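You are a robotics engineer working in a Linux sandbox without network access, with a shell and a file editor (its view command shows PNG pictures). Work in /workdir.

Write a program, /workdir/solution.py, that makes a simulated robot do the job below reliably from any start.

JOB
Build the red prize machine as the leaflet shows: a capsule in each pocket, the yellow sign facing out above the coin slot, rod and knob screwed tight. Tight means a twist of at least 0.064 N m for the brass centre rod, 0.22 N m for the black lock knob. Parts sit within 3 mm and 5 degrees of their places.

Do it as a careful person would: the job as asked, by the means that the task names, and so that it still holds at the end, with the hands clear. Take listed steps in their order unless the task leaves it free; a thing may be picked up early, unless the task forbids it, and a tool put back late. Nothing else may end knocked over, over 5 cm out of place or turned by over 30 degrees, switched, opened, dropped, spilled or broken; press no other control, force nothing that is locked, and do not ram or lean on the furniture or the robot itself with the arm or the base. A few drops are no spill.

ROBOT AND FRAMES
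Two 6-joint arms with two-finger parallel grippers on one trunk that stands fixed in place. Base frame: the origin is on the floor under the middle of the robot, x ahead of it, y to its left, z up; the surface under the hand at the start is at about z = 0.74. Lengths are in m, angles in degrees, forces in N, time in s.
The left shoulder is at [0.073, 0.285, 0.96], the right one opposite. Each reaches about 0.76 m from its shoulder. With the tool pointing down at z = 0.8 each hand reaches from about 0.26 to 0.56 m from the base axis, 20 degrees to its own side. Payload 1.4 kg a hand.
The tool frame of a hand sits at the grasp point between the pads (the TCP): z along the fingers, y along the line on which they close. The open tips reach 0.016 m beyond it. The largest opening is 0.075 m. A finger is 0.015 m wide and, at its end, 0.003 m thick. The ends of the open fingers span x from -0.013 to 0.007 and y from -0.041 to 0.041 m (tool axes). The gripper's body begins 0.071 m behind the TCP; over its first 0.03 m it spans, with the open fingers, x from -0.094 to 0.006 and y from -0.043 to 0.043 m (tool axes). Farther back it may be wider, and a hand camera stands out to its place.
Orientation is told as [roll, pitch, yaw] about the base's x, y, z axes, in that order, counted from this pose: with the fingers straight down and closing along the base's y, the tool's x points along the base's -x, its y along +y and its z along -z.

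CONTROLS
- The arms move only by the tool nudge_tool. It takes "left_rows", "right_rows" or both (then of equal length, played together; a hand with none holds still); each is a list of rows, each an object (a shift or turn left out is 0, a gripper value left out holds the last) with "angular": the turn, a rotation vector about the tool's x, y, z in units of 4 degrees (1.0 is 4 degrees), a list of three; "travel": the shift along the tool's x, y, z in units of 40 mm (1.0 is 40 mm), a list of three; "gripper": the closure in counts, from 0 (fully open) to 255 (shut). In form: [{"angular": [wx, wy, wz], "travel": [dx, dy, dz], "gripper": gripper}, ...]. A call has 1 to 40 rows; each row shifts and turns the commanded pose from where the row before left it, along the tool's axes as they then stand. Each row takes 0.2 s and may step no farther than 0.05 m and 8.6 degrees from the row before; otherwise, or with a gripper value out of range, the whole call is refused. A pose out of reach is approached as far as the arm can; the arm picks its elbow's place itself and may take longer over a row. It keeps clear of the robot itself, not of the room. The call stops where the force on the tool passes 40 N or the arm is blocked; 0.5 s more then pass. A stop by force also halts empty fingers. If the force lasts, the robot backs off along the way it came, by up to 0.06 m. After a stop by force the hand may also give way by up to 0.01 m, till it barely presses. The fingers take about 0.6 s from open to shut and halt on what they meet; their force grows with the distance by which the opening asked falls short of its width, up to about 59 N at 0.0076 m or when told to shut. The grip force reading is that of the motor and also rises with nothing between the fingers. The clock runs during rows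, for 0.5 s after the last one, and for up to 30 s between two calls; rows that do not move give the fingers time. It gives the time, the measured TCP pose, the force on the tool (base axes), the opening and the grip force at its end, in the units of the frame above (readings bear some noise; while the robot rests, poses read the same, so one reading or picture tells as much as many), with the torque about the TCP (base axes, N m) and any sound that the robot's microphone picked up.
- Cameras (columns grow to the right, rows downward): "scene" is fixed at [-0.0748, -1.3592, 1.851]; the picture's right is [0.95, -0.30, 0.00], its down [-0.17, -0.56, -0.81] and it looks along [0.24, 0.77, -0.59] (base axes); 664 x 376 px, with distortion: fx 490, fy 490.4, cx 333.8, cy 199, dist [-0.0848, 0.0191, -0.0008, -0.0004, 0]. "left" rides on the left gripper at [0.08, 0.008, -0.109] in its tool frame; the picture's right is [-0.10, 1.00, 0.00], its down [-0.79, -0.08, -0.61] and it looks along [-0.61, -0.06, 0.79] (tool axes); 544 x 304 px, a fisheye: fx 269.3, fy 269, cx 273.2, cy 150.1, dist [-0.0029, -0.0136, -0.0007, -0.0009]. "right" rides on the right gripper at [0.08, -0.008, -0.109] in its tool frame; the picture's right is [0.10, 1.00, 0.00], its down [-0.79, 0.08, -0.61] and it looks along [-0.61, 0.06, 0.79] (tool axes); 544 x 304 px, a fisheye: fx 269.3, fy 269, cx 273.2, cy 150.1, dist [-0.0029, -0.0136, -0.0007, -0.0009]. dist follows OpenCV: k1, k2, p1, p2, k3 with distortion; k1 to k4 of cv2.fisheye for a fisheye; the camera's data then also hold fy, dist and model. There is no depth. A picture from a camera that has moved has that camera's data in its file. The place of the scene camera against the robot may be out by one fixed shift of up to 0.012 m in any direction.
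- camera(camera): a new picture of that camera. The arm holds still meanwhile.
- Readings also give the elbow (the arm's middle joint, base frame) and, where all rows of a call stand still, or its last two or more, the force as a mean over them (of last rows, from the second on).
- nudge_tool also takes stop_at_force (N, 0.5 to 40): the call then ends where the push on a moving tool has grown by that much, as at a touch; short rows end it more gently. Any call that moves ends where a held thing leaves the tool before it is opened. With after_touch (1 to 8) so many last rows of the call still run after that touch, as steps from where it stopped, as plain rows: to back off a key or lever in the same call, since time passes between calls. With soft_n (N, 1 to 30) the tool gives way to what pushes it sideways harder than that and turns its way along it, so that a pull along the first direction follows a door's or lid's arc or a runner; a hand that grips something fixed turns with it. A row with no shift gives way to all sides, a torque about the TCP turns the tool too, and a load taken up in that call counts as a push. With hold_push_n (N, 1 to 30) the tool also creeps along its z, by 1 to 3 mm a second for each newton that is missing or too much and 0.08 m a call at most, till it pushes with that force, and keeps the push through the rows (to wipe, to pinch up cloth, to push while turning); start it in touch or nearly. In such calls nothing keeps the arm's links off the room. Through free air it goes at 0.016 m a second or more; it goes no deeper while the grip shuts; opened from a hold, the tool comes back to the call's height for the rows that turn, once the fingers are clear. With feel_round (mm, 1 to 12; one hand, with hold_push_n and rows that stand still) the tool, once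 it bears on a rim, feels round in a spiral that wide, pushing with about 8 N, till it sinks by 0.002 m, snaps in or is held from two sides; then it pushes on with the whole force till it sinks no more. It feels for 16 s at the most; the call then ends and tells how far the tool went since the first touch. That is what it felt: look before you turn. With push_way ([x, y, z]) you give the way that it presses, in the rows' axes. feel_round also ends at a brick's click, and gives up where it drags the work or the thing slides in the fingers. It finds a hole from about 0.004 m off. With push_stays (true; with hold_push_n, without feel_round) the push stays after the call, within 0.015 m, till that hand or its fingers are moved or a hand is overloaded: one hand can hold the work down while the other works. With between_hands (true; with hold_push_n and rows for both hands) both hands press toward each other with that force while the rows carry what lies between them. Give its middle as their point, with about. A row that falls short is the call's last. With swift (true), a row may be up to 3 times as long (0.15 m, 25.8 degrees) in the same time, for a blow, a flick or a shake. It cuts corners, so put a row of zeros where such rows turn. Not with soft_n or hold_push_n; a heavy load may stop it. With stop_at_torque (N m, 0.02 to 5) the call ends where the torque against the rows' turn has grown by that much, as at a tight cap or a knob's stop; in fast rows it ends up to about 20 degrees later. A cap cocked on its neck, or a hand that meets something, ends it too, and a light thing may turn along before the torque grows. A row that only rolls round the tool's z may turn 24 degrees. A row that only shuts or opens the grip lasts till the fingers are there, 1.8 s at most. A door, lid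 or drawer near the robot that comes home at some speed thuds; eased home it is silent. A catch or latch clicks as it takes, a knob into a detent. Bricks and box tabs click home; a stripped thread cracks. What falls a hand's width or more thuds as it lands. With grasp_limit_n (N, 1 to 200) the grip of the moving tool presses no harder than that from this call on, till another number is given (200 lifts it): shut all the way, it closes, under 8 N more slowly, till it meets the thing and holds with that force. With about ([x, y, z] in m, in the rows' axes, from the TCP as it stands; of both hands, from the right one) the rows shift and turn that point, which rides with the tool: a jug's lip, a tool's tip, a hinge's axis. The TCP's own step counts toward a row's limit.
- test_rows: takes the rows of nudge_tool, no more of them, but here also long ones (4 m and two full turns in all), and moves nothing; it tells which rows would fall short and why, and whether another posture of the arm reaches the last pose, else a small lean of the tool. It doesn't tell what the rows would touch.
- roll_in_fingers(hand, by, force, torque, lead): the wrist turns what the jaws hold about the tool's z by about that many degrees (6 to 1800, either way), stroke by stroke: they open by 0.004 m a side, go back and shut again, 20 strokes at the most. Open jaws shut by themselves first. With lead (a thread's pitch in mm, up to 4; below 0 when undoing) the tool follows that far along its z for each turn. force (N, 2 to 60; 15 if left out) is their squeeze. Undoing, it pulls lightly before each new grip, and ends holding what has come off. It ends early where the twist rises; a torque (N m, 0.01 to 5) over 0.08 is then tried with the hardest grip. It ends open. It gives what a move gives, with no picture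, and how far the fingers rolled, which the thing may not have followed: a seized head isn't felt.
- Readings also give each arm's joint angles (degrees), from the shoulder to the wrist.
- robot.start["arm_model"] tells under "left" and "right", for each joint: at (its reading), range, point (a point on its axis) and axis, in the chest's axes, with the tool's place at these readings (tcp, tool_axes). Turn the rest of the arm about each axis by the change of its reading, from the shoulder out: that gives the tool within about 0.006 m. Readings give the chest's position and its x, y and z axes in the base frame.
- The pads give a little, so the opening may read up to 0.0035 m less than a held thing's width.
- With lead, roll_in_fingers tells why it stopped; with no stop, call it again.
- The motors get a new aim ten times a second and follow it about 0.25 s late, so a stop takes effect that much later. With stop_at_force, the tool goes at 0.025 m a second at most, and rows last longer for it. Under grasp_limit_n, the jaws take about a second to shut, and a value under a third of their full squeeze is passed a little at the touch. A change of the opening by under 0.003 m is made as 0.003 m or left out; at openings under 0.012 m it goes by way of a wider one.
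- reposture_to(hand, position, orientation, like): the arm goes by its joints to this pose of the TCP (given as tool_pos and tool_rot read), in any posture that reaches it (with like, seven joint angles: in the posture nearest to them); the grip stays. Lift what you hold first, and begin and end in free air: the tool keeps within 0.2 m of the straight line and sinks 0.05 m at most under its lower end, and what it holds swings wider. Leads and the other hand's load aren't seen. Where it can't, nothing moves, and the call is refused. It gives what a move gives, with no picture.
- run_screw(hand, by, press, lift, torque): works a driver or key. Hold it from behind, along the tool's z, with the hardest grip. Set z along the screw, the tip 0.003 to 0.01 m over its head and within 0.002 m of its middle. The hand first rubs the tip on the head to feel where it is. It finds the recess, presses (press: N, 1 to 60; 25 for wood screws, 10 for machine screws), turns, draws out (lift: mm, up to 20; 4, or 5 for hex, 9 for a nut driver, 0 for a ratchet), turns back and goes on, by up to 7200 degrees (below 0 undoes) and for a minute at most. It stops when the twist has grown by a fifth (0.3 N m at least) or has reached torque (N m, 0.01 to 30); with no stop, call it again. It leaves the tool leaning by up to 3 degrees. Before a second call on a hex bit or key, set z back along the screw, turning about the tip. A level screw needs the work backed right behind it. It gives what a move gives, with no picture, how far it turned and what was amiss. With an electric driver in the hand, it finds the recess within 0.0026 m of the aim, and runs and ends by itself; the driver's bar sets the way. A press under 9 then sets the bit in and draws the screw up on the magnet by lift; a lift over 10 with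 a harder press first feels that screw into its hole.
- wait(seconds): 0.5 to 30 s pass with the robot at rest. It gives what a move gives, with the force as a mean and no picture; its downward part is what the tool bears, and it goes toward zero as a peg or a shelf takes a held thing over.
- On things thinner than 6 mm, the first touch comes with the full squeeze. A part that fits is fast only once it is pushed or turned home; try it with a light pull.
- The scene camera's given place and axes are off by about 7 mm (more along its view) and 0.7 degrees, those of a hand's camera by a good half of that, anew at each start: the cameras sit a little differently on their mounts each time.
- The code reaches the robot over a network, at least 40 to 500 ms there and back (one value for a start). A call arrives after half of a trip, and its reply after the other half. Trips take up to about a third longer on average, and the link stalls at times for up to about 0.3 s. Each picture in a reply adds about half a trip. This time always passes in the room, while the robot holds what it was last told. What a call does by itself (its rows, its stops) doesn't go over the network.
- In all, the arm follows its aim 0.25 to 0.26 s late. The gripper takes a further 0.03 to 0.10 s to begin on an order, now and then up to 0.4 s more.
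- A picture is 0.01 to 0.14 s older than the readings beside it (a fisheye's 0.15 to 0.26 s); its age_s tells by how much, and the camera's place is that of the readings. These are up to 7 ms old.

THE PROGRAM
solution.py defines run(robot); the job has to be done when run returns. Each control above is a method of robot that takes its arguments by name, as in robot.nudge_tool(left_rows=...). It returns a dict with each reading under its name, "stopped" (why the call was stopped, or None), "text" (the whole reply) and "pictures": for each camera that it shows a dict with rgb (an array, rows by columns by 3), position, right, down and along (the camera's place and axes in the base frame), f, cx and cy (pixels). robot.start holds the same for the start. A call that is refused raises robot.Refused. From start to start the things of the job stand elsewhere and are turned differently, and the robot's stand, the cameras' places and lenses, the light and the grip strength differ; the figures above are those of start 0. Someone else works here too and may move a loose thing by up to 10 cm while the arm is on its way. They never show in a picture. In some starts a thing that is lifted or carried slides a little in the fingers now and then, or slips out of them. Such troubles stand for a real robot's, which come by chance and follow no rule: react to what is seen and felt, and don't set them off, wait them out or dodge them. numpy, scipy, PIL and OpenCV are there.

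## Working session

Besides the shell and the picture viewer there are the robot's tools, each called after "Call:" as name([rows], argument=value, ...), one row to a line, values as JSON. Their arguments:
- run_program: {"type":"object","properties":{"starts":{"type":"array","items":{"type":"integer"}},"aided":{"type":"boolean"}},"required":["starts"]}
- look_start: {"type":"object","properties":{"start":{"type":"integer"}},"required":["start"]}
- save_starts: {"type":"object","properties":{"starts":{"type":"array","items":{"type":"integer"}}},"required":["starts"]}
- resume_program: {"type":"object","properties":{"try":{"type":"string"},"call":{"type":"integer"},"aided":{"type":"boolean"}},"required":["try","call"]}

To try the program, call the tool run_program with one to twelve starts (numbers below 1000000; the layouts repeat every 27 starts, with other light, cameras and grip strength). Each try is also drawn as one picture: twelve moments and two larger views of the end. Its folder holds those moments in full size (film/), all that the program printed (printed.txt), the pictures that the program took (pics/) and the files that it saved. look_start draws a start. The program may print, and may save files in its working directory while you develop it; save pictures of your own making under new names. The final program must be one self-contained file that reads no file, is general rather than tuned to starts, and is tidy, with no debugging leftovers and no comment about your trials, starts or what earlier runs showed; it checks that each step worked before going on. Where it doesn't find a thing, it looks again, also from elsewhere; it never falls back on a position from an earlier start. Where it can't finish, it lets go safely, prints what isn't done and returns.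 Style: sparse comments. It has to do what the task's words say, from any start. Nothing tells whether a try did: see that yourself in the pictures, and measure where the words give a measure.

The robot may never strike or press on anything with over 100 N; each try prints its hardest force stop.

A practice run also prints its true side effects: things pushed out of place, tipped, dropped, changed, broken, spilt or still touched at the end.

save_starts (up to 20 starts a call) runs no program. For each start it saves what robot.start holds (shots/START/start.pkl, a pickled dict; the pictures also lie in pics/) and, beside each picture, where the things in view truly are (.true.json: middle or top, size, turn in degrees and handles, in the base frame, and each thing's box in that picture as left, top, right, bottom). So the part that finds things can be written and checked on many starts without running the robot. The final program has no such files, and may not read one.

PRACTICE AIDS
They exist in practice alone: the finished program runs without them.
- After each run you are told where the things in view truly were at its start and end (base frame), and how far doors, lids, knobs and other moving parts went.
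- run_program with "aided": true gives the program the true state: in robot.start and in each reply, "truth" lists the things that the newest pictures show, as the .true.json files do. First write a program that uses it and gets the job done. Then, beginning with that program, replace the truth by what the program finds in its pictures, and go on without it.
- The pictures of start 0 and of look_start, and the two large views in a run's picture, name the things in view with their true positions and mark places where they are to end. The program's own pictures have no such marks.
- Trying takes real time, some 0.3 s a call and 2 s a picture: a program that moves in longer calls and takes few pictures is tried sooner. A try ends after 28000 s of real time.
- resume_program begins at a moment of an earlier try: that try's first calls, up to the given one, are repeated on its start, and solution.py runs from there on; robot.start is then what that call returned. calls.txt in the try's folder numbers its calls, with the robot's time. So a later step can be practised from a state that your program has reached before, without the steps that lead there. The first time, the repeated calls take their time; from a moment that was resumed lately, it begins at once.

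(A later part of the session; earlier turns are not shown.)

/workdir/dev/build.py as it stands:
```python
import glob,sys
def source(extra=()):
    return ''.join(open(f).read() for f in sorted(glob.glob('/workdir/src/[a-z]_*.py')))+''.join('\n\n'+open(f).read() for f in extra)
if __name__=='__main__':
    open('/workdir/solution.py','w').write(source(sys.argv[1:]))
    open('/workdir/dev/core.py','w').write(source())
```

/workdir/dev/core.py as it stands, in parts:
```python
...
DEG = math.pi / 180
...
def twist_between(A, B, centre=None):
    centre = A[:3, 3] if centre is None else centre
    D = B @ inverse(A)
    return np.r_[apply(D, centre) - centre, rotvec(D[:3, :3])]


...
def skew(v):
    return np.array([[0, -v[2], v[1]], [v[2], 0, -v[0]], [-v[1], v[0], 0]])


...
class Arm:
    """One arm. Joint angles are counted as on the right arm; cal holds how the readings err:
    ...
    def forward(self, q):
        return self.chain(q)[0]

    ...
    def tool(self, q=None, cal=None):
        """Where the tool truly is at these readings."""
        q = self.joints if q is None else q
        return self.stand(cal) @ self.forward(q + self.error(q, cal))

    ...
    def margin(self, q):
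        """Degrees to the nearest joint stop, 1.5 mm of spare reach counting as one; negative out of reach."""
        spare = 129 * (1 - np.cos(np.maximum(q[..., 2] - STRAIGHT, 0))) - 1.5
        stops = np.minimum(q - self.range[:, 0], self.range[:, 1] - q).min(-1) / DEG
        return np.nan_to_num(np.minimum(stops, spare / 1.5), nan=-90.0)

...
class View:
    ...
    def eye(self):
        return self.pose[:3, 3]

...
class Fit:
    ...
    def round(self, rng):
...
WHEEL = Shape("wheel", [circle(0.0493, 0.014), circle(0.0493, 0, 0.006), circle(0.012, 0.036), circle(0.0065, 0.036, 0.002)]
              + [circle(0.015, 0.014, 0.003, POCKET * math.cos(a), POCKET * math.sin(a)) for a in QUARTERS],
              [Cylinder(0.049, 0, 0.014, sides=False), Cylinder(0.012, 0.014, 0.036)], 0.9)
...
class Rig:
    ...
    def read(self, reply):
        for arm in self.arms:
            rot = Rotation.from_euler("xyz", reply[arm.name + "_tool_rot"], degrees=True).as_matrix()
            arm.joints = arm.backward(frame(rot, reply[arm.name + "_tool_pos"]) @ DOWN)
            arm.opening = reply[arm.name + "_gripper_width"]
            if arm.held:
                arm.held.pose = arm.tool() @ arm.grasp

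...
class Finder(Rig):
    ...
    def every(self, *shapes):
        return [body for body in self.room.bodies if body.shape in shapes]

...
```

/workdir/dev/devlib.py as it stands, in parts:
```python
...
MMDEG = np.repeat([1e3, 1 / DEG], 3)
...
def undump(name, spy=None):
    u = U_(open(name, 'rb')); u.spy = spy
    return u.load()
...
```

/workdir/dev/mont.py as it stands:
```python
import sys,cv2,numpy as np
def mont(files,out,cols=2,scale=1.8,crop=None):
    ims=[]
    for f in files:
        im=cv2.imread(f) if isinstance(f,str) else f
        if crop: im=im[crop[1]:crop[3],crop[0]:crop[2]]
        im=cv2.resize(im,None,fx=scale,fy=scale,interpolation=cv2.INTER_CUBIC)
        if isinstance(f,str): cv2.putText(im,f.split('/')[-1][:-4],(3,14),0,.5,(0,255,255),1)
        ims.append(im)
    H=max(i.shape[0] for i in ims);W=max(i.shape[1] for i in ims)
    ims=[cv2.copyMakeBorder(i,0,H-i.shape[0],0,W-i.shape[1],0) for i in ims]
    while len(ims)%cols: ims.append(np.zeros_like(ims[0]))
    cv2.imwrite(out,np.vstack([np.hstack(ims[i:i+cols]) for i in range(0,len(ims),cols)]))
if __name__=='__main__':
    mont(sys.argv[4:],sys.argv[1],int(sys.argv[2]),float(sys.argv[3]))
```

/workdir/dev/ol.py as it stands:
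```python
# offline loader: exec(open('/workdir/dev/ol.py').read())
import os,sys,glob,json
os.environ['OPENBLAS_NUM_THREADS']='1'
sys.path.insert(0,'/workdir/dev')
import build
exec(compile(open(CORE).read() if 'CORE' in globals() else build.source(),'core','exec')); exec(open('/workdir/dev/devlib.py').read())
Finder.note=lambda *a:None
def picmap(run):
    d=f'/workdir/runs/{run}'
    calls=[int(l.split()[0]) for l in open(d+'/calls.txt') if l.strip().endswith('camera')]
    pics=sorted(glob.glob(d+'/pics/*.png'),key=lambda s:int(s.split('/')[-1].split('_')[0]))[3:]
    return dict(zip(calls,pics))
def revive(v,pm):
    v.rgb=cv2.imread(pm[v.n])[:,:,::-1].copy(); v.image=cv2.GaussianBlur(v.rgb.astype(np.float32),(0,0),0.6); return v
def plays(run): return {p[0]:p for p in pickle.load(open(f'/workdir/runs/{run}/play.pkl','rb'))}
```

View /tmp/m.png

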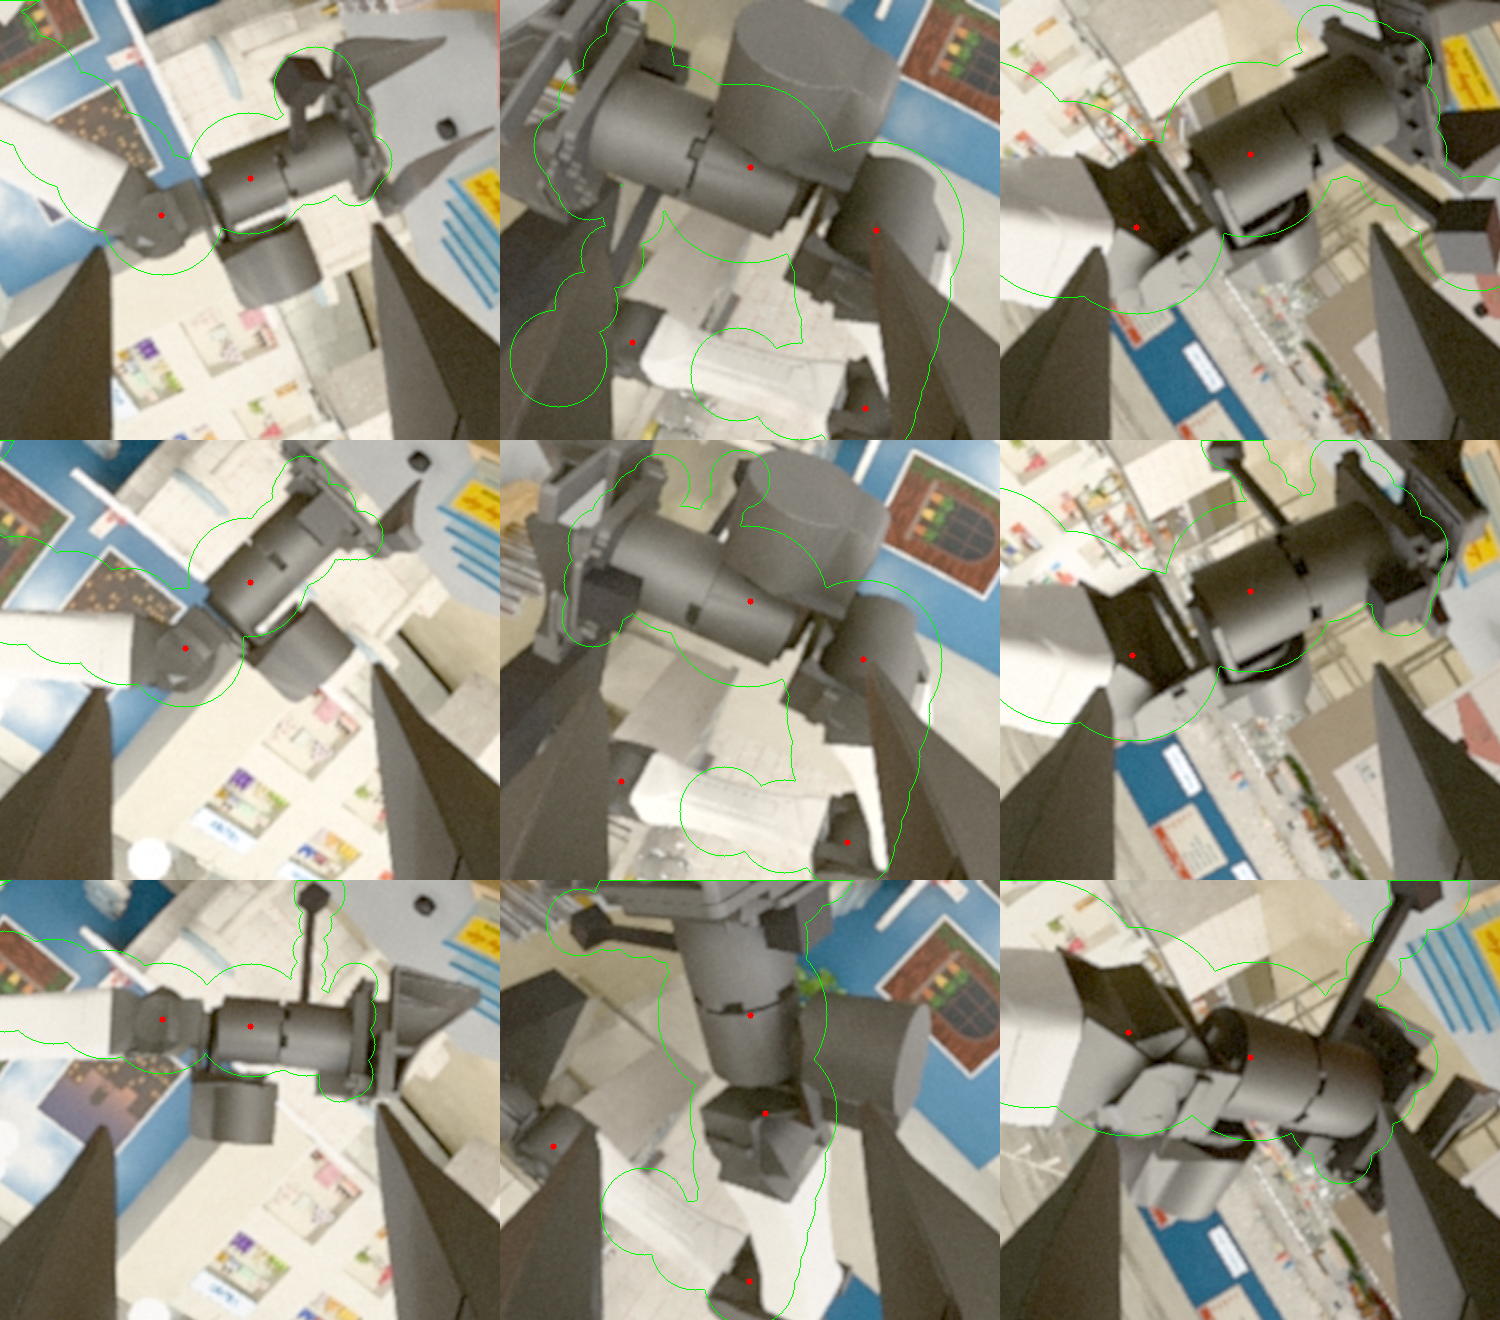

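```bash
cd /workdir && cat > /tmp/a.py <<'EOF'
exec(open('/workdir/dev/ol.py').read())
n,rig=undump('/workdir/runs/028_start8/ck_posts.pkl')
P=plays('028_start8')
for k in list(range(1044,1060))+list(range(1070,1080))+list(range(1100,1110)):
    if k in P and P[k][1]=='right':
        p=P[k]; a=rig.right
        print(k,'aim',p[2]/DEG,'lag',p[3]/DEG,'q',p[4]/DEG,'open %.1f'%(p[7]*1e3), 'm %.1f'%a.margin(p[2]), (a.tool(p[4])[:3,3]*1e3).round(1))
EOF
python3 /tmp/a.py; cd runs/028_start8; python3 ../../dev/mont.py /tmp/m.png 2 0.7 f1049_confirm.jpg f1069_confirm.jpg f1061_confirm.jpg f1093_confirm.jpg
```

```text
1044 aim [ 16.07  49.33  68.29  24.52 125.88  41.15] lag [-0.31 -1.36  2.   -1.2   0.5   0.61] q [ 16.23  50.77  64.77  25.76 125.26  40.27] open 18.1 m 35.1 [ 652.2 -206.   881.9]
1045 aim [ 16.07  49.33  68.29  24.52 125.88  41.15] lag [-0.31 -1.36  2.   -1.2   0.5   0.61] q [ 16.33  51.39  64.08  26.05 125.3   40.27] open 18.1 m 35.1 [ 653.1 -204.8  879.5]
1046 aim [ 16.1   48.83  68.29  24.29 125.94  41.34] lag [-0.28 -1.85  2.   -1.43  0.55  0.8 ] q [ 16.31  50.89  63.95  26.17 125.5   40.49] open 18.1 m 35.1 [ 654.1 -205.2  885.4]
1047 aim [ 16.14  48.68  68.29  23.98 125.86  41.37] lag [-0.23 -2.    2.   -1.74  0.47  0.84] q [ 16.46  50.64  64.51  25.42 125.6   40.49] open 18.1 m 35.1 [ 654.2 -203.8  885.9]
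1048 aim [ 16.08  48.71  68.29  24.19 125.71  41.41] lag [-0.29 -1.97  2.   -1.53  0.32  0.87] q [ 16.43  50.57  64.65  25.51 125.59  40.58] open 18.1 m 35.1 [ 653.5 -204.2  885.5]
1050 aim [ 16.35  52.36  71.27  17.87 125.66  41.51] lag [-0.33 -1.9   2.   -1.39  0.18  0.84] q [ 16.59  53.15  67.47  18.5  125.31  40.46] open 18.1 m 38.8 [ 659.9 -200.1  856.3]
1051 aim [ 16.45  52.79  70.9   17.85 125.71  41.59] lag [-0.33 -1.9   2.   -1.39  0.18  0.84] q [ 16.73  53.56  67.2   18.56 125.35  40.61] open 18.1 m 38.3 [ 660.  -198.6  853.8]
1052 aim [ 16.45  52.79  70.9   17.85 125.71  41.59] lag [-0.33 -1.9   2.   -1.39  0.18  0.84] q [ 16.83  54.12  67.44  17.82 125.27  40.73] open 17.8 m 38.3 [ 660.1 -197.2  848.1]
1053 aim [ 16.41  53.19  70.9   18.84 125.9   41.61] lag [-0.37 -1.5   2.   -0.39  0.36  0.86] q [ 16.74  54.17  67.27  18.55 125.16  40.77] open 17.8 m 38.3 [ 658.6 -198.3  847. ]
1054 aim [ 16.44  53.55  70.9   19.33 126.16  41.6 ] lag [-0.34 -1.14  2.    0.09  0.62  0.85] q [ 16.9   54.53  66.88  18.86 125.72  40.88] open 17.8 m 38.3 [ 658.4 -198.1  845.7]
1055 aim [ 16.35  53.66  70.9   19.59 126.03  41.51] lag [-0.43 -1.03  2.    0.35  0.49  0.76] q [ 16.87  54.64  66.82  18.9  125.61  40.68] open 17.8 m 38.3 [ 658.3 -198.3  844.7]
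1056 aim [ 16.35  53.66  70.9   19.59 126.03  41.51] lag [-0.49 -1.    2.    0.59  0.44  0.81] q [ 16.84  54.62  67.62  18.96 125.53  40.64] open 0.0 m 38.3 [ 654.6 -199.5  839.8]
1057 aim [ 16.36  53.62  69.62  19.55 125.98  41.45] lag [-0.49 -1.    2.    0.59  0.44  0.81] q [ 16.88  55.1   66.56  20.34 125.62  40.72] open 0.0 m 36.7 [ 653.9 -199.5  838.8]
1058 aim [ 16.36  53.62  69.62  19.55 125.98  41.45] lag [-0.49 -1.    2.    0.59  0.44  0.81] q [ 16.85  54.98  65.91  20.57 125.45  40.62] open 18.1 m 36.7 [ 656.4 -198.7  843.5]
1059 aim [ 16.33  51.15  63.15  28.74 125.87  41.41] lag [-0.49 -1.    2.    0.59  0.44  0.81] q [ 16.77  53.52  59.9   29.43 125.59  40.6 ] open 18.1 m 29.0 [ 655.5 -200.   878.2]
1070 aim [ 15.95  51.65  73.66  16.69 125.19  40.67] lag [-0.33 -1.4   2.   -0.82  0.37  1.05] q [ 16.27  51.98  70.51  16.43 124.96  39.65] open 17.8 m 41.9 [ 655.2 -204.4  852.8]
1071 aim [ 16.04  52.06  73.35  16.64 125.25  40.75] lag [-0.33 -1.4   2.   -0.82  0.37  1.05] q [ 16.37  52.27  70.32  16.43 124.9   39.73] open 17.8 m 41.5 [ 655.4 -203.   851.1]
1072 aim [ 16.04  52.06  73.35  16.64 125.25  40.75] lag [-0.33 -1.4   2.   -0.82  0.37  1.05] q [ 16.45  53.16  69.84  16.64 124.73  40.08] open 17.8 m 41.5 [ 655.2 -201.6  844.6]
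1073 aim [ 15.99  52.27  73.35  17.21 125.35  40.49] lag [-0.38 -1.19  2.   -0.25  0.47  0.79] q [ 16.42  52.91  70.4   16.37 124.7   39.77] open 17.8 m 41.5 [ 653.9 -202.3  844.1]
1074 aim [ 15.96  52.65  73.35  17.98 125.48  40.45] lag [-0.42 -0.81  2.    0.52  0.6   0.74] q [ 16.43  53.01  70.4   16.73 124.93  39.73] open 17.8 m 41.5 [ 652.6 -203.3  842.5]
1075 aim [ 15.92  52.96  73.35  18.49 125.44  40.43] lag [-0.46 -0.5   2.    1.03  0.56  0.72] q [ 16.39  53.39  69.73  17.43 124.79  39.59] open 17.8 m 41.5 [ 652.7 -203.4  841.4]
1076 aim [ 15.92  52.96  73.35  18.49 125.44  40.43] lag [-0.47 -0.44  2.    1.05  0.62  0.81] q [ 16.44  53.82  69.7   19.11 125.    39.75] open 0.0 m 41.5 [ 646.4 -205.3  833.9]
1077 aim [ 15.97  53.38  71.7   20.16 125.63  40.56] lag [-0.47 -0.44  2.    1.05  0.62  0.81] q [ 16.44  54.38  68.34  20.89 124.99  39.81] open 0.0 m 39.4 [ 645.7 -205.4  833.3]
1078 aim [ 15.97  53.38  71.7   20.16 125.63  40.56] lag [-0.47 -0.44  2.    1.05  0.62  0.81] q [ 16.39  54.25  68.46  20.53 124.8   39.83] open 18.1 m 39.4 [ 646.7 -205.1  834.3]
1079 aim [ 15.9   50.71  66.12  29.01 125.41  40.62] lag [-0.47 -0.44  2.    1.05  0.62  0.81] q [ 16.35  53.15  62.22  30.71 124.89  39.92] open 18.1 m 32.5 [ 642.6 -206.8  864.3]
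1100 aim [ 12.56  52.73  65.78  29.99 116.37  40.5 ] lag [-0.27 -1.5   2.   -1.46  0.28  0.79] q [ 12.82  54.24  62.28  31.46 116.15  39.53] open 1.9 m 32.1 [ 641.8 -219.5  844.7]
1101 aim [ 13.52  54.09  62.32  30.58 116.5   43.09] lag [-0.27 -1.5   2.   -1.46  0.28  0.79] q [ 13.52  55.37  59.81  32.62 116.57  41.79] open 1.9 m 28.1 [ 646.6 -211.1  846.9]
1102 aim [ 14.57  58.65  53.65  37.05 118.26  46.04] lag [-0.27 -1.5   2.   -1.46  0.28  0.79] q [ 14.52  60.1   50.44  39.32 117.89  44.69] open 1.9 m 19.0 [ 653.4 -201.   846.1]
1103 aim [ 14.9   60.64  50.18  42.27 120.53  48.29] lag [-0.27 -1.5   2.   -1.46  0.28  0.79] q [ 15.14  62.53  45.33  44.14 119.84  47.04] open 1.9 m 15.8 [ 652.4 -199.1  846.1]
1104 aim [ 14.87  60.68  50.28  42.95 120.58  47.94] lag [-0.27 -1.5   2.   -1.46  0.28  0.79] q [ 15.08  62.82  44.97  44.73 120.1   46.96] open 1.9 m 15.9 [ 651.2 -200.8  844.7]
1105 aim [ 14.82  61.32  46.97  43.27 120.38  47.74] lag [-0.27 -1.5   2.   -1.46  0.28  0.79] q [ 15.14  63.58  42.53  45.63 120.03  46.74] open 1.9 m 13.0 [ 655.8 -198.9  850. ]
1106 aim [ 14.82  61.32  46.97  43.27 120.38  47.74] lag [-0.27 -1.5   2.   -1.46  0.28  0.79] q [ 15.18  63.95  41.48  46.15 120.21  47.14] open 28.1 m 13.0 [ 657.3 -198.3  851.9]
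1107 aim [ 14.89  64.26  30.14  56.21 120.48  47.9 ] lag [-0.27 -1.5   2.   -1.46  0.28  0.79] q [ 15.22    nan    nan    nan 120.22  47.12] open 28.1 m 2.5 [nan nan nan]
```

View /tmp/m.png

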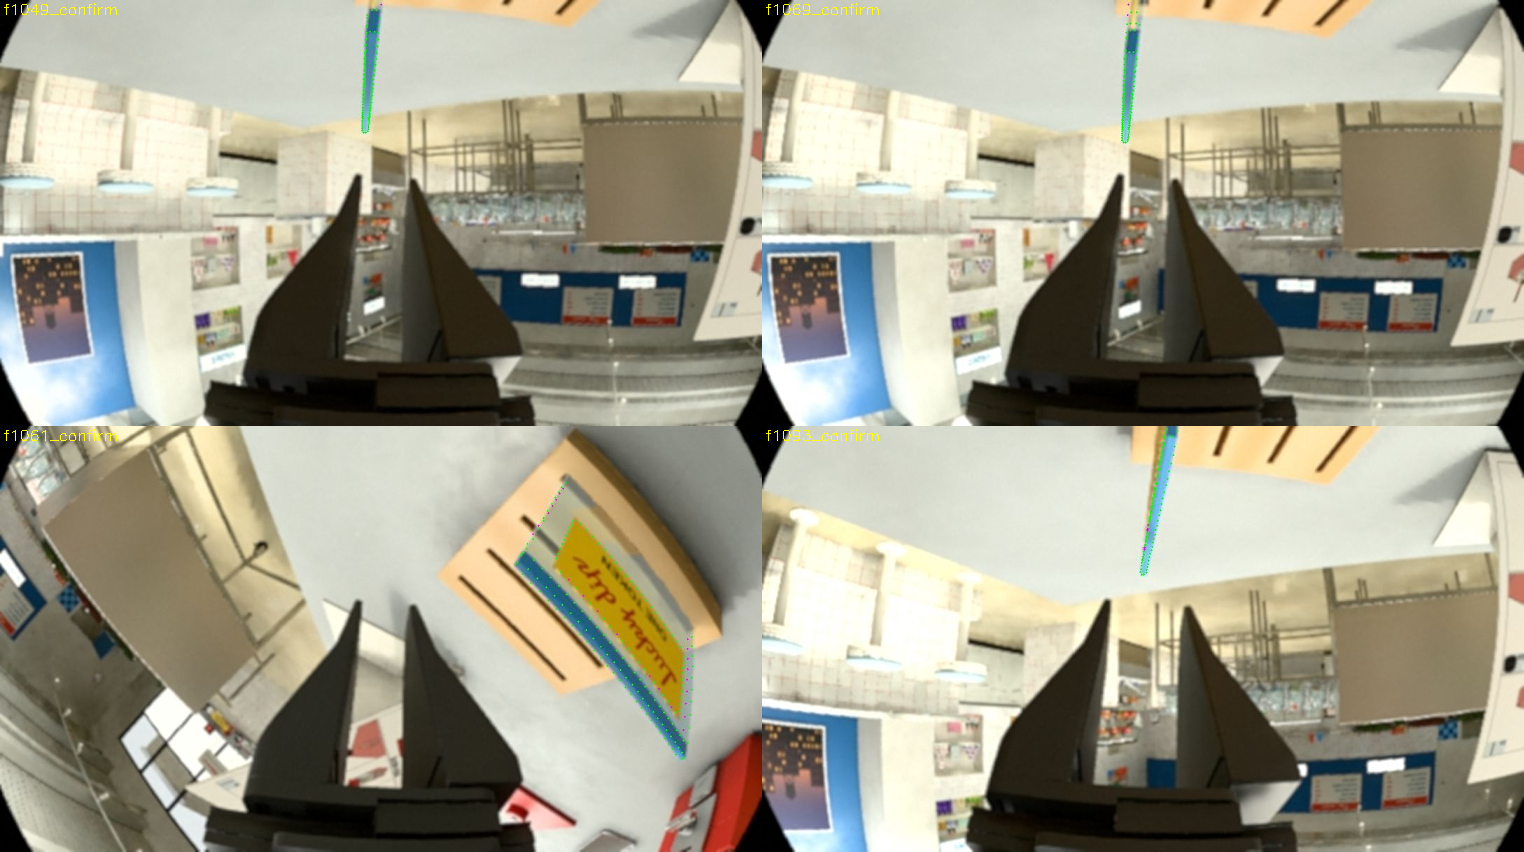

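```bash
cd /workdir && cat > dev/drift.py <<'EOF'
exec(open('/workdir/dev/ol.py').read())
import re
for run in sys.argv[1:]:
  for d in sorted(glob.glob(f'/workdir/runs/{run}*')):
    P=list(plays(d.split('/')[-1]).values()); L=open(d+'/log.txt').read()
    stops=[int(x) for x in re.findall(r'\n  #(\d+) nudge',L)]
    for name in ('right',):
        a=Arm(name); Q=[p for p in P if p[1]==name]; st=[p[0] for p in Q if p[0] in stops]
        conf=[int(x) for x in re.findall(r'\n#(\d+) (?:confirm|inspect|base)',L)]
        for lo,hi in zip([0]+st,st+[9999]):
            S=[p for p in Q if lo<p[0]<hi and (p[7]>0.07 or p[0]+1 in conf) and np.isfinite(p[4]).all()]
            if len(S)<12: continue
            A=[];b=[]
            for p in S:
                T=a.forward(p[2]); c=T[:3,3]; tw=twist_between(T,a.forward(p[4])); W=np.diag([1,1,1,.1,.1,.1])
                M=np.eye(6); M[:3,3:]=-skew(c-[0.42,-0.1,0.92])
                A.append(W@M); b.append(W@tw)
            A=np.vstack(A);b=np.concatenate(b); x=np.linalg.lstsq(A,b,rcond=None)[0]
            print(d.split('/')[-1],name,lo,hi,len(S),x*MMDEG,'rms %.1f -> %.1f'%(1e3*np.sqrt((b**2).mean()),1e3*np.std(b-A@x)))
EOF
python3 dev/drift.py 028; grep -m3 "torque grew" runs/028_start8/log.txt
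```

```text
028_start0 right 0 292 28 [ 0.14 -0.32  0.2   0.2  -0.01  0.12] rms 1.1 -> 1.0
028_start0 right 377 832 26 [-1.37  0.81  0.97  0.07 -0.38  0.29] rms 1.4 -> 1.2
028_start10 right 0 92 17 [ 0.73  0.19  0.65  0.06 -0.11  0.11] rms 1.5 -> 1.4
028_start11 right 0 461 33 [-0.18  1.12 -0.12  0.17 -0.04 -0.12] rms 1.3 -> 1.2
028_start11 right 468 1171 29 [ 2.03 -2.3   0.89 -0.36 -0.2   0.82] rms 2.8 -> 1.6
028_start12 right 0 659 43 [-0.1   0.85 -0.55 -0.23 -0.11 -0.08] rms 1.3 -> 1.2
028_start12 right 659 9999 24 [-2.89  5.43  1.28 -0.44 -0.53 -0.03] rms 3.1 -> 1.1
028_start13 right 0 338 31 [ 0.25 -0.08  0.25  0.04 -0.11  0.19] rms 1.0 -> 1.0
028_start13 right 423 1001 26 [-1.77  3.29  0.83 -0.05  0.14  0.52] rms 2.3 -> 1.3
028_start15 right 0 817 34 [ 0.17 -0.22 -0.41 -0.   -0.06  0.02] rms 1.4 -> 1.3
028_start17 right 0 427 32 [ 0.53  0.38  0.27  0.15 -0.04  0.08] rms 1.1 -> 1.1
028_start17 right 433 1222 34 [-2.36 -0.85  0.97 -0.13 -0.04  0.35] rms 1.5 -> 1.2
028_start21 right 0 409 28 [-0.3   0.79  0.07  0.24  0.01 -0.01] rms 1.1 -> 1.0
028_start21 right 416 1113 26 [-2.39  0.61  3.5  -0.09 -0.03  0.33] rms 2.9 -> 2.3
028_start26 right 0 441 29 [ 0.37 -0.26  1.29 -0.09  0.17  0.12] rms 1.4 -> 1.2
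028_start26 right 531 1351 34 [ 1.76 -1.07 -6.59 -0.74 -0.83  0.9 ] rms 3.9 -> 2.5
028_start5 right 0 387 33 [-0.57  0.78 -1.23 -0.13 -0.13 -0.08] rms 1.6 -> 1.4
028_start5 right 475 953 28 [ 1.79  5.38  1.3   0.34 -0.14  0.09] rms 2.9 -> 1.5
028_start7 right 0 273 30 [-0.48 -0.36 -0.19  0.17  0.06  0.03] rms 1.2 -> 1.1
028_start7 right 358 784 18 [-1.07  0.54  0.34 -0.33 -0.17 -0.  ] rms 1.2 -> 1.1
028_start8 right 0 379 35 [ 0.28  0.71  0.09  0.02 -0.08  0.13] rms 1.1 -> 1.0
028_start8 right 465 9999 30 [ 2.84 -0.4   1.05 -0.23 -0.23  1.34] rms 3.4 -> 1.4
  #379 nudge_tool stopped in row 3 (right hand): the torque grew by the amount asked
  #459 nudge_tool stopped in row 17 (right hand): the torque grew by the amount asked
  #465 nudge_tool stopped in row 3 (right hand): the torque grew by the amount asked
```

```bash
cd /workdir && cat > dev/seg.py <<'EOF'
import sys,re
# seg.py RUN a b : compact log between calls
run,a,b=sys.argv[1],int(sys.argv[2]),int(sys.argv[3])
L=[l.rstrip() for l in open(f'/workdir/runs/{run}/log.txt') if re.match(r'\s*#(\d+)',l) and a<=int(re.match(r'\s*#(\d+)',l)[1])<=b]
for i,l in enumerate(L):
    w=l.split(); nx=L[i+1].split()[1] if i+1<len(L) else ''
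    if len(sys.argv)<5 and (w[1]=='slip' or (w[1] in('low','tug','stroke') and nx==w[1]) or (w[1]=='hover' and nx in('hover','slip'))): continue
    print(l[:150])
EOF
python3 dev/seg.py 028_start15 290 540; echo; grep -n "fetch" runs/028_start26/log.txt | tail -9;  grep -n "fetch pane" runs/028_start11/log.txt
```

```text
#302 hover capsule 0.57/29 0.63/41 0.6 -0.3 19.0 0.2 -0.5 -0.1 err -0.1 -0.7 -0.5 tilt 7
#304 low 2.0 0.3 -0.1 4.0 -0.1 0.1 0.0
#309 inspect capsule 0.81/5 0.70/5 0.7 -0.3 -0.0 0.0 0.1 0.0 err 0.0 1.6 -0.5 tilt 0
#312 confirm rod 0.78/73 err -0.4 -1.4 -0.5 tilt 0
#312 fetch rod right tilt 20
#315 confirm rod 0.66/62 err -0.4 -1.9 -0.5 tilt 0
#341 hover rod 0.75/38 0.85/42 0.1 0.6 31.1 0.3 -0.2 -0.2 err -0.2 0.1 -1.1 tilt 1
#343 low 13.1 -2.5 2.1 23.6 0.6 0.9 0.0
#350 hover rod 0.75/38 0.90/43 -0.2 -0.5 31.0 0.1 -0.0 0.1 err -0.0 0.2 -1.0 tilt 0
#352 low 13.0 -3.4 1.0 23.3 0.7 0.9 -0.1
#376 hover rod 0.73/36 0.92/49 -0.9 -0.4 30.0 -0.1 -0.1 -0.0 err -0.7 0.0 -2.0 tilt 1
#378 low 12.0 -2.6 2.2 23.1 0.8 0.8 0.0
#387 hover rod 0.76/37 0.94/50 0.3 -0.2 32.0 0.0 -0.4 0.1 err -0.7 0.3 -1.0 tilt 0
#390 low 5.0 -2.6 1.0 20.4 0.8 1.0 0.0
#401 hover rod 0.76/38 0.87/42 -0.5 -0.3 31.4 -0.1 0.1 -0.0 err -0.6 0.3 -0.4 tilt 0
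#404 low 3.5 -3.4 2.5 18.7 1.3 1.3 0.1
#420 hover rod 0.71/37 0.93/45 -0.2 0.2 33.5 0.3 0.1 0.1 err -0.5 0.2 0.5 tilt 0
#423 low 6.5 -3.2 2.6 17.2 0.7 0.7 -0.1
#433 hover rod 0.74/36 0.83/41 0.2 -0.6 30.3 -0.3 -0.1 0.1 err 0.2 -0.1 -1.3 tilt 1
#436 low 2.9 -2.4 1.7 18.7 0.9 0.9 0.1
#445 hover rod 0.64/30 0.83/41 0.1 0.0 30.5 -0.0 0.0 0.2 err 0.7 -0.1 -1.5 tilt 1
#448 low -3.0 -2.1 0.9 17.6 0.9 1.0 -0.1
#459 hover rod 0.60/28 0.82/36 -0.6 -0.2 30.4 -0.2 0.1 0.0 err -0.4 -0.5 -1.4 tilt 0
#462 low -3.0 -0.3 2.3 18.0 1.1 1.2 -0.4
#479 hover rod 0.58/27 0.93/43 0.2 -0.4 31.6 -0.0 -0.4 -0.1 err 0.3 0.2 -1.6 tilt 1
#482 low -3.0 -2.2 1.4 16.6 1.2 1.1 -0.1
#500 hover rod 0.60/29 0.80/31 -0.2 0.6 32.1 0.0 -0.0 0.0 err 0.2 0.3 -2.1 tilt 0
#503 low -2.3 -1.5 -1.2 15.0 0.8 0.7 -0.3
#523 hover rod 0.61/30 0.89/36 0.3 -1.2 30.0 -0.3 -0.0 0.1 err -0.2 -0.3 -1.0 tilt 0
#526 low -3.0 -1.1 0.4 13.4 0.6 0.7 -0.1
#528 trouble the rod does not go in
#536 low 8.4 0.5 -0.3 21.4 0.1 0.2 -0.2

285:#676 fetch post right tilt 20
309:#737 fetch pane right tilt 40
349:#873 fetch pane right tilt 30
385:#987 fetch pane right tilt 30
407:#1062 fetch pane right tilt 20
425:#1125 fetch pane right tilt 20
453:#1226 fetch sign pane right tilt 30
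469:#1276 fetch lid left tilt 40
484:#1322 fetch knob right tilt 20
256:#697 fetch pane right tilt 20
271:#739 fetch pane right tilt 20
285:#774 fetch pane right tilt 30
```

```bash
cd /workdir && python3 dev/seg.py 028_start15 315 353 v;  python3 dev/seg.py 028_start15 528 730 | cut -c1-130; cat > /tmp/a.py <<'EOF'
exec(open('/workdir/dev/ol.py').read())
n,rig=undump('/workdir/runs/028_start15/ck_capsules.pkl')
P=plays('028_start15')
for k in list(range(335,346)):
    if k in P and P[k][1]=='right':
        p=P[k]; a=rig.right
        print(k,'lag',p[3]/DEG,'q',p[4]/DEG,'open %.1f'%(p[7]*1e3), (a.tool(p[4])[:3,3]*1e3).round(1))
print(rig.base.pose, rig.every(WHEEL)[0].seat*1e3)
EOF
python3 /tmp/a.py; cd runs/028_start15; python3 ../../dev/mont.py /tmp/m.png 1 0.8 f0341_hover.jpg f0523_hover.jpg
```

```text
#315 confirm rod 0.66/62 err -0.4 -1.9 -0.5 tilt 0
#325 slip 39(-2) 17(5) 10(12) 16(15) 8(19) 6(23)
#325 hover rod 0.83/42 0.91/47 2.9 1.4 55.5 0.1 -0.5 -0.3 err -1.0 0.8 -1.5 tilt 0
#332 hover rod 0.77/37 0.88/43 0.8 -0.3 29.0 -0.4 0.4 -0.3 err -0.2 -0.2 -1.0 tilt 0
#338 hover rod 0.84/41 0.84/41 -1.5 0.5 33.7 0.3 0.8 0.1 err -0.3 -0.3 -0.7 tilt 1
#341 hover rod 0.75/38 0.85/42 0.1 0.6 31.1 0.3 -0.2 -0.2 err -0.2 0.1 -1.1 tilt 1
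#342 low 22.1 -2.0 0.5 24.1 0.2 0.2 0.2
#343 low 13.1 -2.5 2.1 23.6 0.6 0.9 0.0
#347 slip 31(0) 19(4) 20(13) 17(16) 19(20) 16(26)
#347 hover rod 0.76/38 0.84/42 0.2 -1.3 31.6 -0.2 -0.0 0.0 err -0.6 -0.2 -0.6 tilt 0
#350 hover rod 0.75/38 0.90/43 -0.2 -0.5 31.0 0.1 -0.0 0.1 err -0.0 0.2 -1.0 tilt 0
#351 low 22.0 -2.7 1.5 24.2 0.3 0.4 0.2
#352 low 13.0 -3.4 1.0 23.3 0.7 0.9 -0.1
#528 trouble the rod does not go in
#691 low 6.3 0.2 0.2 21.1 0.2 0.2 0.1
#697 confirm rod 0.78/63 err -2.3 -0.6 -0.5 tilt 0
#697 fetch rod right tilt 20
#700 confirm rod 0.75/70 err -0.8 -0.7 -0.5 tilt 0
#728 hover rod 0.78/61 0.91/64 6.5 -7.1 27.3 -1.0 -0.8 -0.1 err -0.1 0.2 -0.3 tilt 1
#730 low 9.3 3.2 -5.3 26.1 0.2 0.7 -0.4
335 lag [ 0.26  0.06 -1.18  0.57 -0.04  0.13] q [ 46.85  37.16  60.91  62.7   82.15 -27.22] open 11.0 [377.1  44.8 950. ]
336 lag [ 0.2   0.02 -1.36  0.56 -0.1   0.13] q [ 46.7   36.55  60.93  62.39  81.89 -27.38] open 11.0 [378.4  45.5 954.9]
339 lag [ 0.24  0.41 -1.55  0.76  0.03  0.24] q [ 46.86  37.3   60.19  63.02  82.44 -26.99] open 11.0 [378.4  45.4 952.2]
342 lag [ 0.24  0.41 -1.55  0.76  0.03  0.24] q [ 46.84  37.33  61.77  61.33  81.93 -27.26] open 11.0 [378.4  46.9 945.2]
343 lag [ 0.24  0.41 -1.55  0.76  0.03  0.24] q [ 46.64  36.5   63.38  59.75  81.71 -27.21] open 11.0 [379.5  46.6 944.7]
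344 lag [ 0.24  0.41 -1.55  0.76  0.03  0.24] q [ 46.63  36.58  63.25  59.89  81.75 -27.23] open 11.0 [379.6  46.4 944.6]
345 lag [ 0.24  0.41 -1.55  0.76  0.03  0.24] q [ 46.7   37.17  60.29  63.23  81.86 -27.25] open 11.0 [377.5  44.7 952.7]
[[-1.    0.07  0.    0.38]
 [-0.07 -1.    0.    0.04]
 [ 0.    0.    1.    0.74]
 [ 0.    0.    0.    1.  ]] [[  11.05 -999.94    0.     -0.53]
 [ 999.94   11.05    0.      0.  ]
 [   0.      0.   1000.     92.  ]
 [   0.      0.      0.   1000.  ]]
```

View /tmp/m.png

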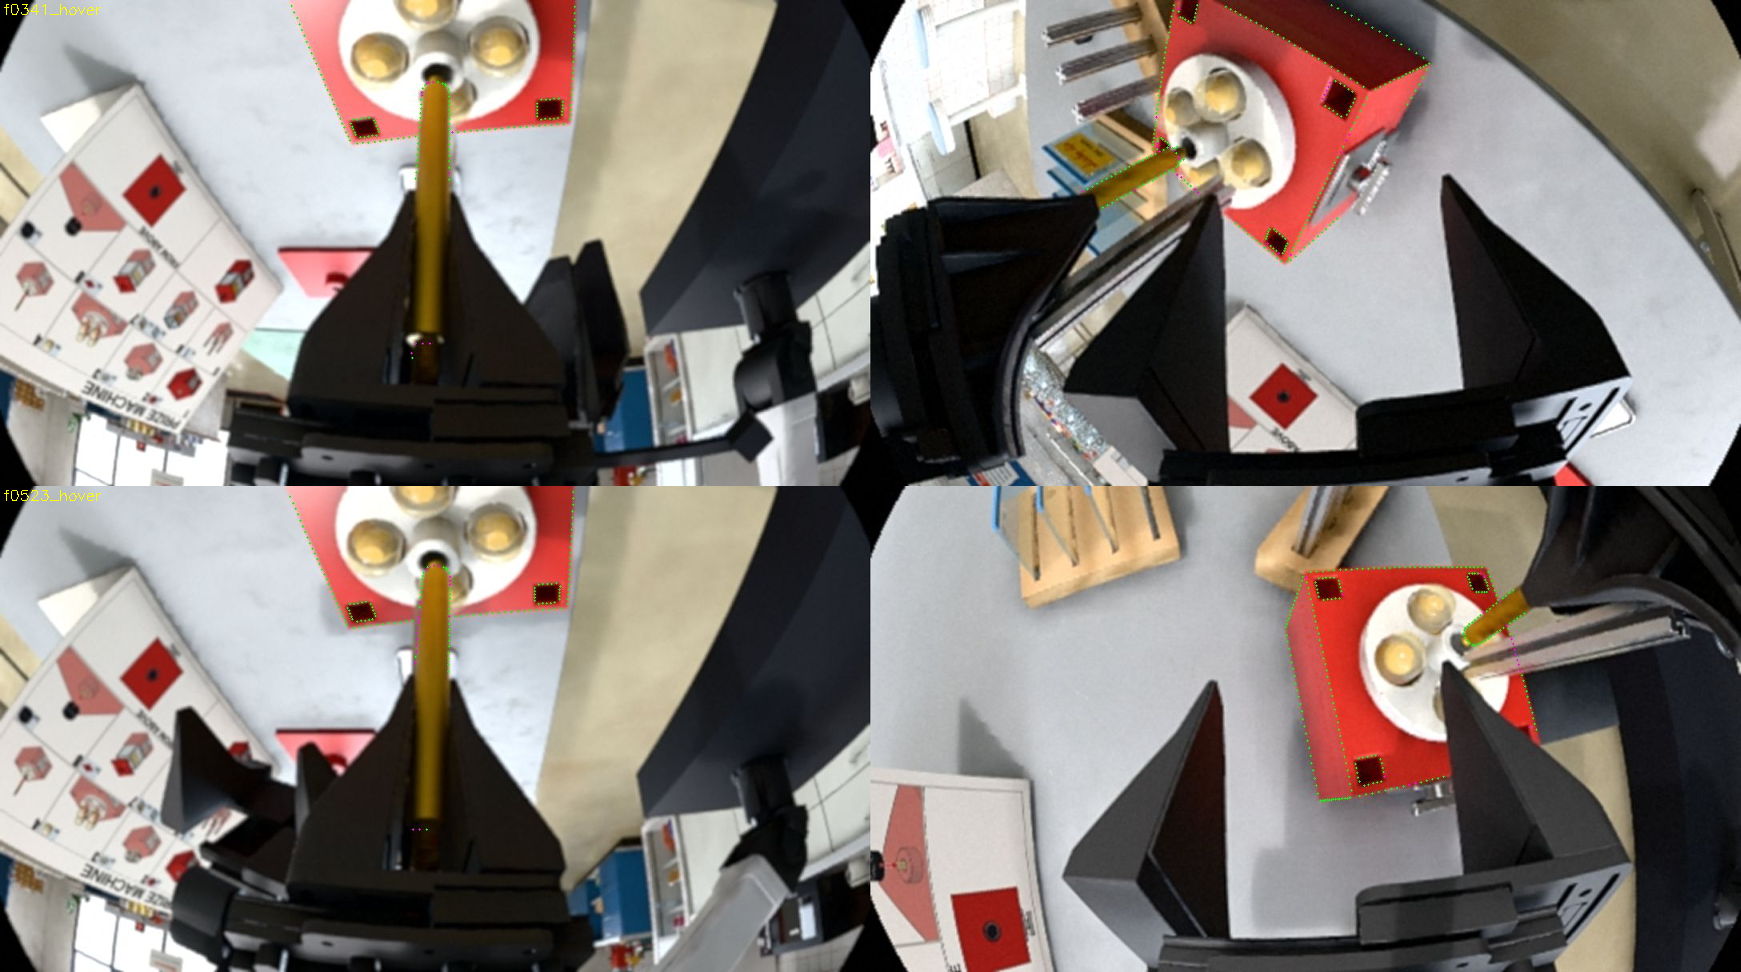

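```bash
cd /workdir && cat > dev/fails.py <<'EOF'
import sys,glob,re
# failed pecks: stall height and true offset before lowering
for f in sorted(sum([glob.glob(f'/workdir/runs/{a}*/log.txt') for a in sys.argv[1:]],[]),key=lambda s:(len(s),s)):
    L=[l.split() for l in open(f) if l.startswith('#')]; L=[w for w in L if w[1]!='slip']; out=[]
    def flush():
        if len(out)>2: print(f.split('/')[-2][9:],*out)
    for i,w in enumerate(L):
        if w[1]=='fetch': flush(); out=[w[0]+' '+w[2][:2]+w[-1]]
        if w[1]=='hover' and i+1<len(L) and L[i+1][1]=='low':
            j=i+1
            while j<len(L) and L[j][1]=='low': j+=1
            e=w.index('err') if 'err' in w else None
            out.append('%s:%.0f(%s)'%(w[0][1:],float(L[j-1][5]),','.join('%.0f'%float(x) for x in w[e+1:e+4]).replace('-0','0') if e else '?'))
    flush()
EOF
python3 dev/fails.py 028
```

```text
0 #474 po20 493:22(0,0,0) 502:3(0,0,0)
5 #518 po10 538:21(-1,-1,-1) 560:23(0,-1,-1) 577:10(0,0,0)
7 #501 pa20 526:98(1,-1,0) 537:98(1,0,0) 552:98(1,-1,0) 562:0(1,-1,0)
7 #579 pa20 604:97(2,-1,2) 627:96(1,0,1) 646:104(2,-2,-6) 661:20(2,-2,2) 678:97(2,-1,1) 702:0(3,-2,1)
8 #250 ca20 276:12(0,1,0) 291:5(0,1,0)
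8 #475 po30 504:20(0,0,-1) 522:13(0,1,10)
8 #533 po20 562:22(0,0,-1) 573:23(0,0,-1) 590:10(0,0,-1)
8 #601 po20 621:22(1,0,-1) 630:22(1,-1,0) 641:0(0,0,0)
8 #652 po30 677:23(0,0,-1) 690:23(0,0,-1) 706:24(-1,7,0) 715:20(-1,7,4) 730:22(0,1,0) 739:22(0,2,0) 762:22(0,1,-1) 772:22(0,0,0) 788:9(0,2,1)
11 #269 ca30 295:12(0,0,-1) 316:-1(?)
11 #774 pa30 804:98(3,2,2) 816:99(3,2,1) 836:100(-1,0,-2) 853:101(-1,0,-2) 864:30(-1,0,-2) 883:100(-1,0,-2) 901:99(0,1,-1) 910:102(1,2,-1) 929:99(0,-1,-1) 949:29(1,-1,0) 976:98(0,1,-1) 1000:1(-1,0,-2)
12 #594 ro20 621:16(-1,4,6) 631:2(?)
13 #472 po10 499:26(1,0,-2) 508:3(0,-1,0)
13 #548 po20 566:22(-2,0,0) 576:22(-2,-1,-1) 587:22(-2,0,0) 596:1(-1,-1,-1)
13 #644 pa30 674:104(1,1,-7) 690:98(0,0,-1) 705:0(0,1,-1)
15 #312 ro20 341:24(0,0,-1) 350:23(0,0,-1) 376:23(-1,0,-2) 387:20(-1,0,-1) 401:19(-1,0,0) 420:17(0,0,0) 433:19(0,0,-1) 445:18(1,0,-2) 459:18(0,0,-1) 479:17(0,0,-2) 500:15(0,0,-2) 523:13(0,0,-1)
15 #697 ro20 728:26(0,0,0) 752:17(-1,0,-1) 778:1(-1,-1,-1)
17 #124 wh30 150:8(1,1,0) 163:8(0,1,0) 181:1(0,0,0)
17 #443 po30 472:22(2,0,0) 487:22(1,1,0) 506:1(1,0,0)
17 #590 po20 609:22(0,0,0) 627:14(-1,0,8) 639:-4(0,0,4)
17 #764 pa30 788:97(0,0,0) 798:-1(1,1,0)
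17 #814 pa30 848:98(0,0,0) 870:1(0,0,-1)
17 #984 li40 1006:19(-2,0,-2) 1032:34(-1,0,-2) 1061:2(0,1,-1)
17 #1076 kn30 1102:4(?) 1114:4(?) 1131:1(?)
21 #238 ca30 261:12(0,0,-1) 279:5(-1,0,-1)
21 #427 po40 459:23(1,0,0) 470:23(1,1,-1) 482:24(-1,-1,-2) 491:-0(-1,1,8)
21 #627 pa30 656:97(1,-2,1) 668:97(2,-2,1) 687:98(0,0,-1) 696:99(1,0,-1) 710:98(3,-1,0) 721:100(3,-2,1) 732:29(3,-2,1) 755:1(4,-2,2)
21 #919 li40 941:18(0,2,-1) 952:18(0,2,-1) 966:1(1,1,-1)
26 #737 pa40 764:99(-3,0,0) 785:100(-3,0,-1) 811:100(-3,0,-1) 834:100(-2,0,-1) 859:-1(0,-2,2)
26 #873 pa30 899:98(1,0,0) 911:98(0,-1,0) 937:96(0,0,0) 961:13(0,0,0)
26 #987 pa30 1024:96(0,-1,0) 1048:-1(1,-1,0)
26 #1125 pa20 1162:100(0,2,0) 1185:96(0,1,0) 1211:-1(0,2,0)
```

```bash
cd /workdir && python3 dev/seg.py 028_start26 955 1225 | cut -c1-130; cd runs/028_start26; ls f*inspect* | tail -12; python3 ../../dev/mont.py /tmp/m.png 1 0.8 f0961_hover.jpg f0982_inspect.jpg f1120_inspect.jpg
```

```text
#961 hover pane 0.66/35 0.75/96 2.3 2.3 99.0 0.5 -0.4 0.2 err 0.4 0.4 -0.0 tilt 1
#967 low -3.0 6.4 6.1 12.7 1.6 -1.2 0.7
#972 inspect pane 0.79/73 0.49/45 0.0 -1.8 2.9 -0.1 0.1 1.7 err 8.7 -6.6 11.1 tilt 1
#976 inspect pane 0.70/66 0.59/61 0.4 -0.5 11.8 -1.1 0.1 2.3 err 6.5 -6.3 2.2 tilt 1
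#980 inspect pane 0.56/59 0.46/42 -0.9 -1.0 10.9 -0.5 0.5 0.6 err 7.4 -7.2 3.1 tilt 1
#984 trouble the pane is not in its place
#987 confirm pane 0.81/81 err 1.5 -6.7 3.1 tilt 1
#987 fetch pane right tilt 30
#993 confirm pane 0.87/99 err 2.7 -7.1 3.1 tilt 1
#1024 hover pane 0.70/32 0.92/114 3.5 3.1 100.7 0.6 -0.8 0.2 err -0.5 -1.0 0.3 tilt 1
#1026 low 82.7 9.9 7.3 96.2 2.2 -2.8 -0.1
#1048 hover pane 0.75/34 0.92/115 4.3 2.8 98.7 0.2 -0.7 -0.4 err 1.0 -0.6 0.3 tilt 1
#1054 low -3.0 5.5 5.1 -0.7 1.0 -0.5 0.2
#1059 inspect pane 0.61/36 0.88/51 -0.0 0.7 -2.0 -0.2 0.0 1.2 err 7.0 -4.2 2.0 tilt 2
#1062 confirm pane 0.71/87 err -1.3 2.2 -0.0 tilt 6
#1062 fetch pane right tilt 20
#1067 confirm pane 0.84/87 err -0.7 1.6 0.0 tilt 6
#1099 hover pane 0.66/39 0.85/109 -1.6 0.6 97.0 0.3 0.4 0.4 err -0.2 2.4 1.0 tilt 0
#1105 low -3.0 -1.2 -1.9 11.7 -0.6 -0.1 -0.2
#1110 inspect pane 0.82/97 0.29/27 0.2 -1.1 2.7 0.4 0.4 0.4 err -2.4 1.9 11.3 tilt 1
#1114 inspect pane 0.88/80 0.96/83 -1.4 0.2 13.4 -0.1 -0.2 0.6 err -0.2 0.2 0.6 tilt 1
#1118 inspect pane 0.90/92 0.95/85 -1.2 0.3 13.6 -0.1 -0.3 0.6 err -0.3 0.1 0.4 tilt 1
#1122 trouble the pane is not in its place
#1125 confirm pane 0.88/118 err 0.1 -0.3 0.4 tilt 1
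#1125 fetch pane right tilt 20
#1131 confirm pane 0.81/111 err 0.9 0.9 0.5 tilt 1
#1162 hover pane 0.75/42 0.82/100 -1.5 0.4 99.1 0.2 0.6 0.1 err -0.2 1.5 -0.1 tilt 1
#1163 low 90.1 -0.9 0.1 99.7 -0.9 -0.9 0.1
#1185 hover pane 0.75/41 0.82/101 2.7 -0.6 99.2 0.2 -0.1 -0.1 err -0.5 1.3 -0.2 tilt 1
#1187 low 81.2 5.8 -3.5 96.5 -1.2 -2.4 -0.1
#1211 hover pane 0.61/33 0.85/106 -1.0 -0.8 93.8 0.3 0.3 0.1 err -0.2 1.7 0.2 tilt 0
#1216 low -3.0 1.1 -3.3 -1.4 0.1 0.2 -0.0
#1221 inspect pane 0.81/72 0.84/71 -0.1 -0.1 0.2 0.1 0.1 -0.4 err 0.6 -0.8 -0.2 tilt 0
#1224 confirm sign pane 0.92/163 err -0.1 0.3 0.0 tilt 6
f0870_inspect.jpg
f0972_inspect.jpg
f0976_inspect.jpg
f0980_inspect.jpg
f1059_inspect.jpg
f1110_inspect.jpg
f1114_inspect.jpg
f1118_inspect.jpg
f1221_inspect.jpg
f1273_inspect.jpg
f1319_inspect.jpg
f1446_inspect.jpg[ WARN:0@0.032] global loadsave.cpp:275 findDecoder imread_('f0982_inspect.jpg'): can't open/read file: check file path/integrity
Traceback (most recent call last):
  File "/workdir/runs/028_start26/../../dev/mont.py", line 15, in <module>
    mont(sys.argv[4:],sys.argv[1],int(sys.argv[2]),float(sys.argv[3]))
    ~~~~^^^^^^^^^^^^^^^^^^^^^^^^^^^^^^^^^^^^^^^^^^^^^^^^^^^^^^^^^^^^^^
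  File "/workdir/runs/028_start26/../../dev/mont.py", line 7, in mont
    im=cv2.resize(im,None,fx=scale,fy=scale,interpolation=cv2.INTER_CUBIC)
cv2.error: OpenCV(4.12.0) /io/opencv/modules/imgproc/src/resize.cpp:4208: error: (-215:Assertion failed) !ssize.empty() in function 'resize'
```

```bash
cd /workdir/runs/028_start26; python3 ../../dev/mont.py /tmp/m.png 1 0.75 f1048_hover.jpg f1059_inspect.jpg f1114_inspect.jpg
```

```text
(no output)
```

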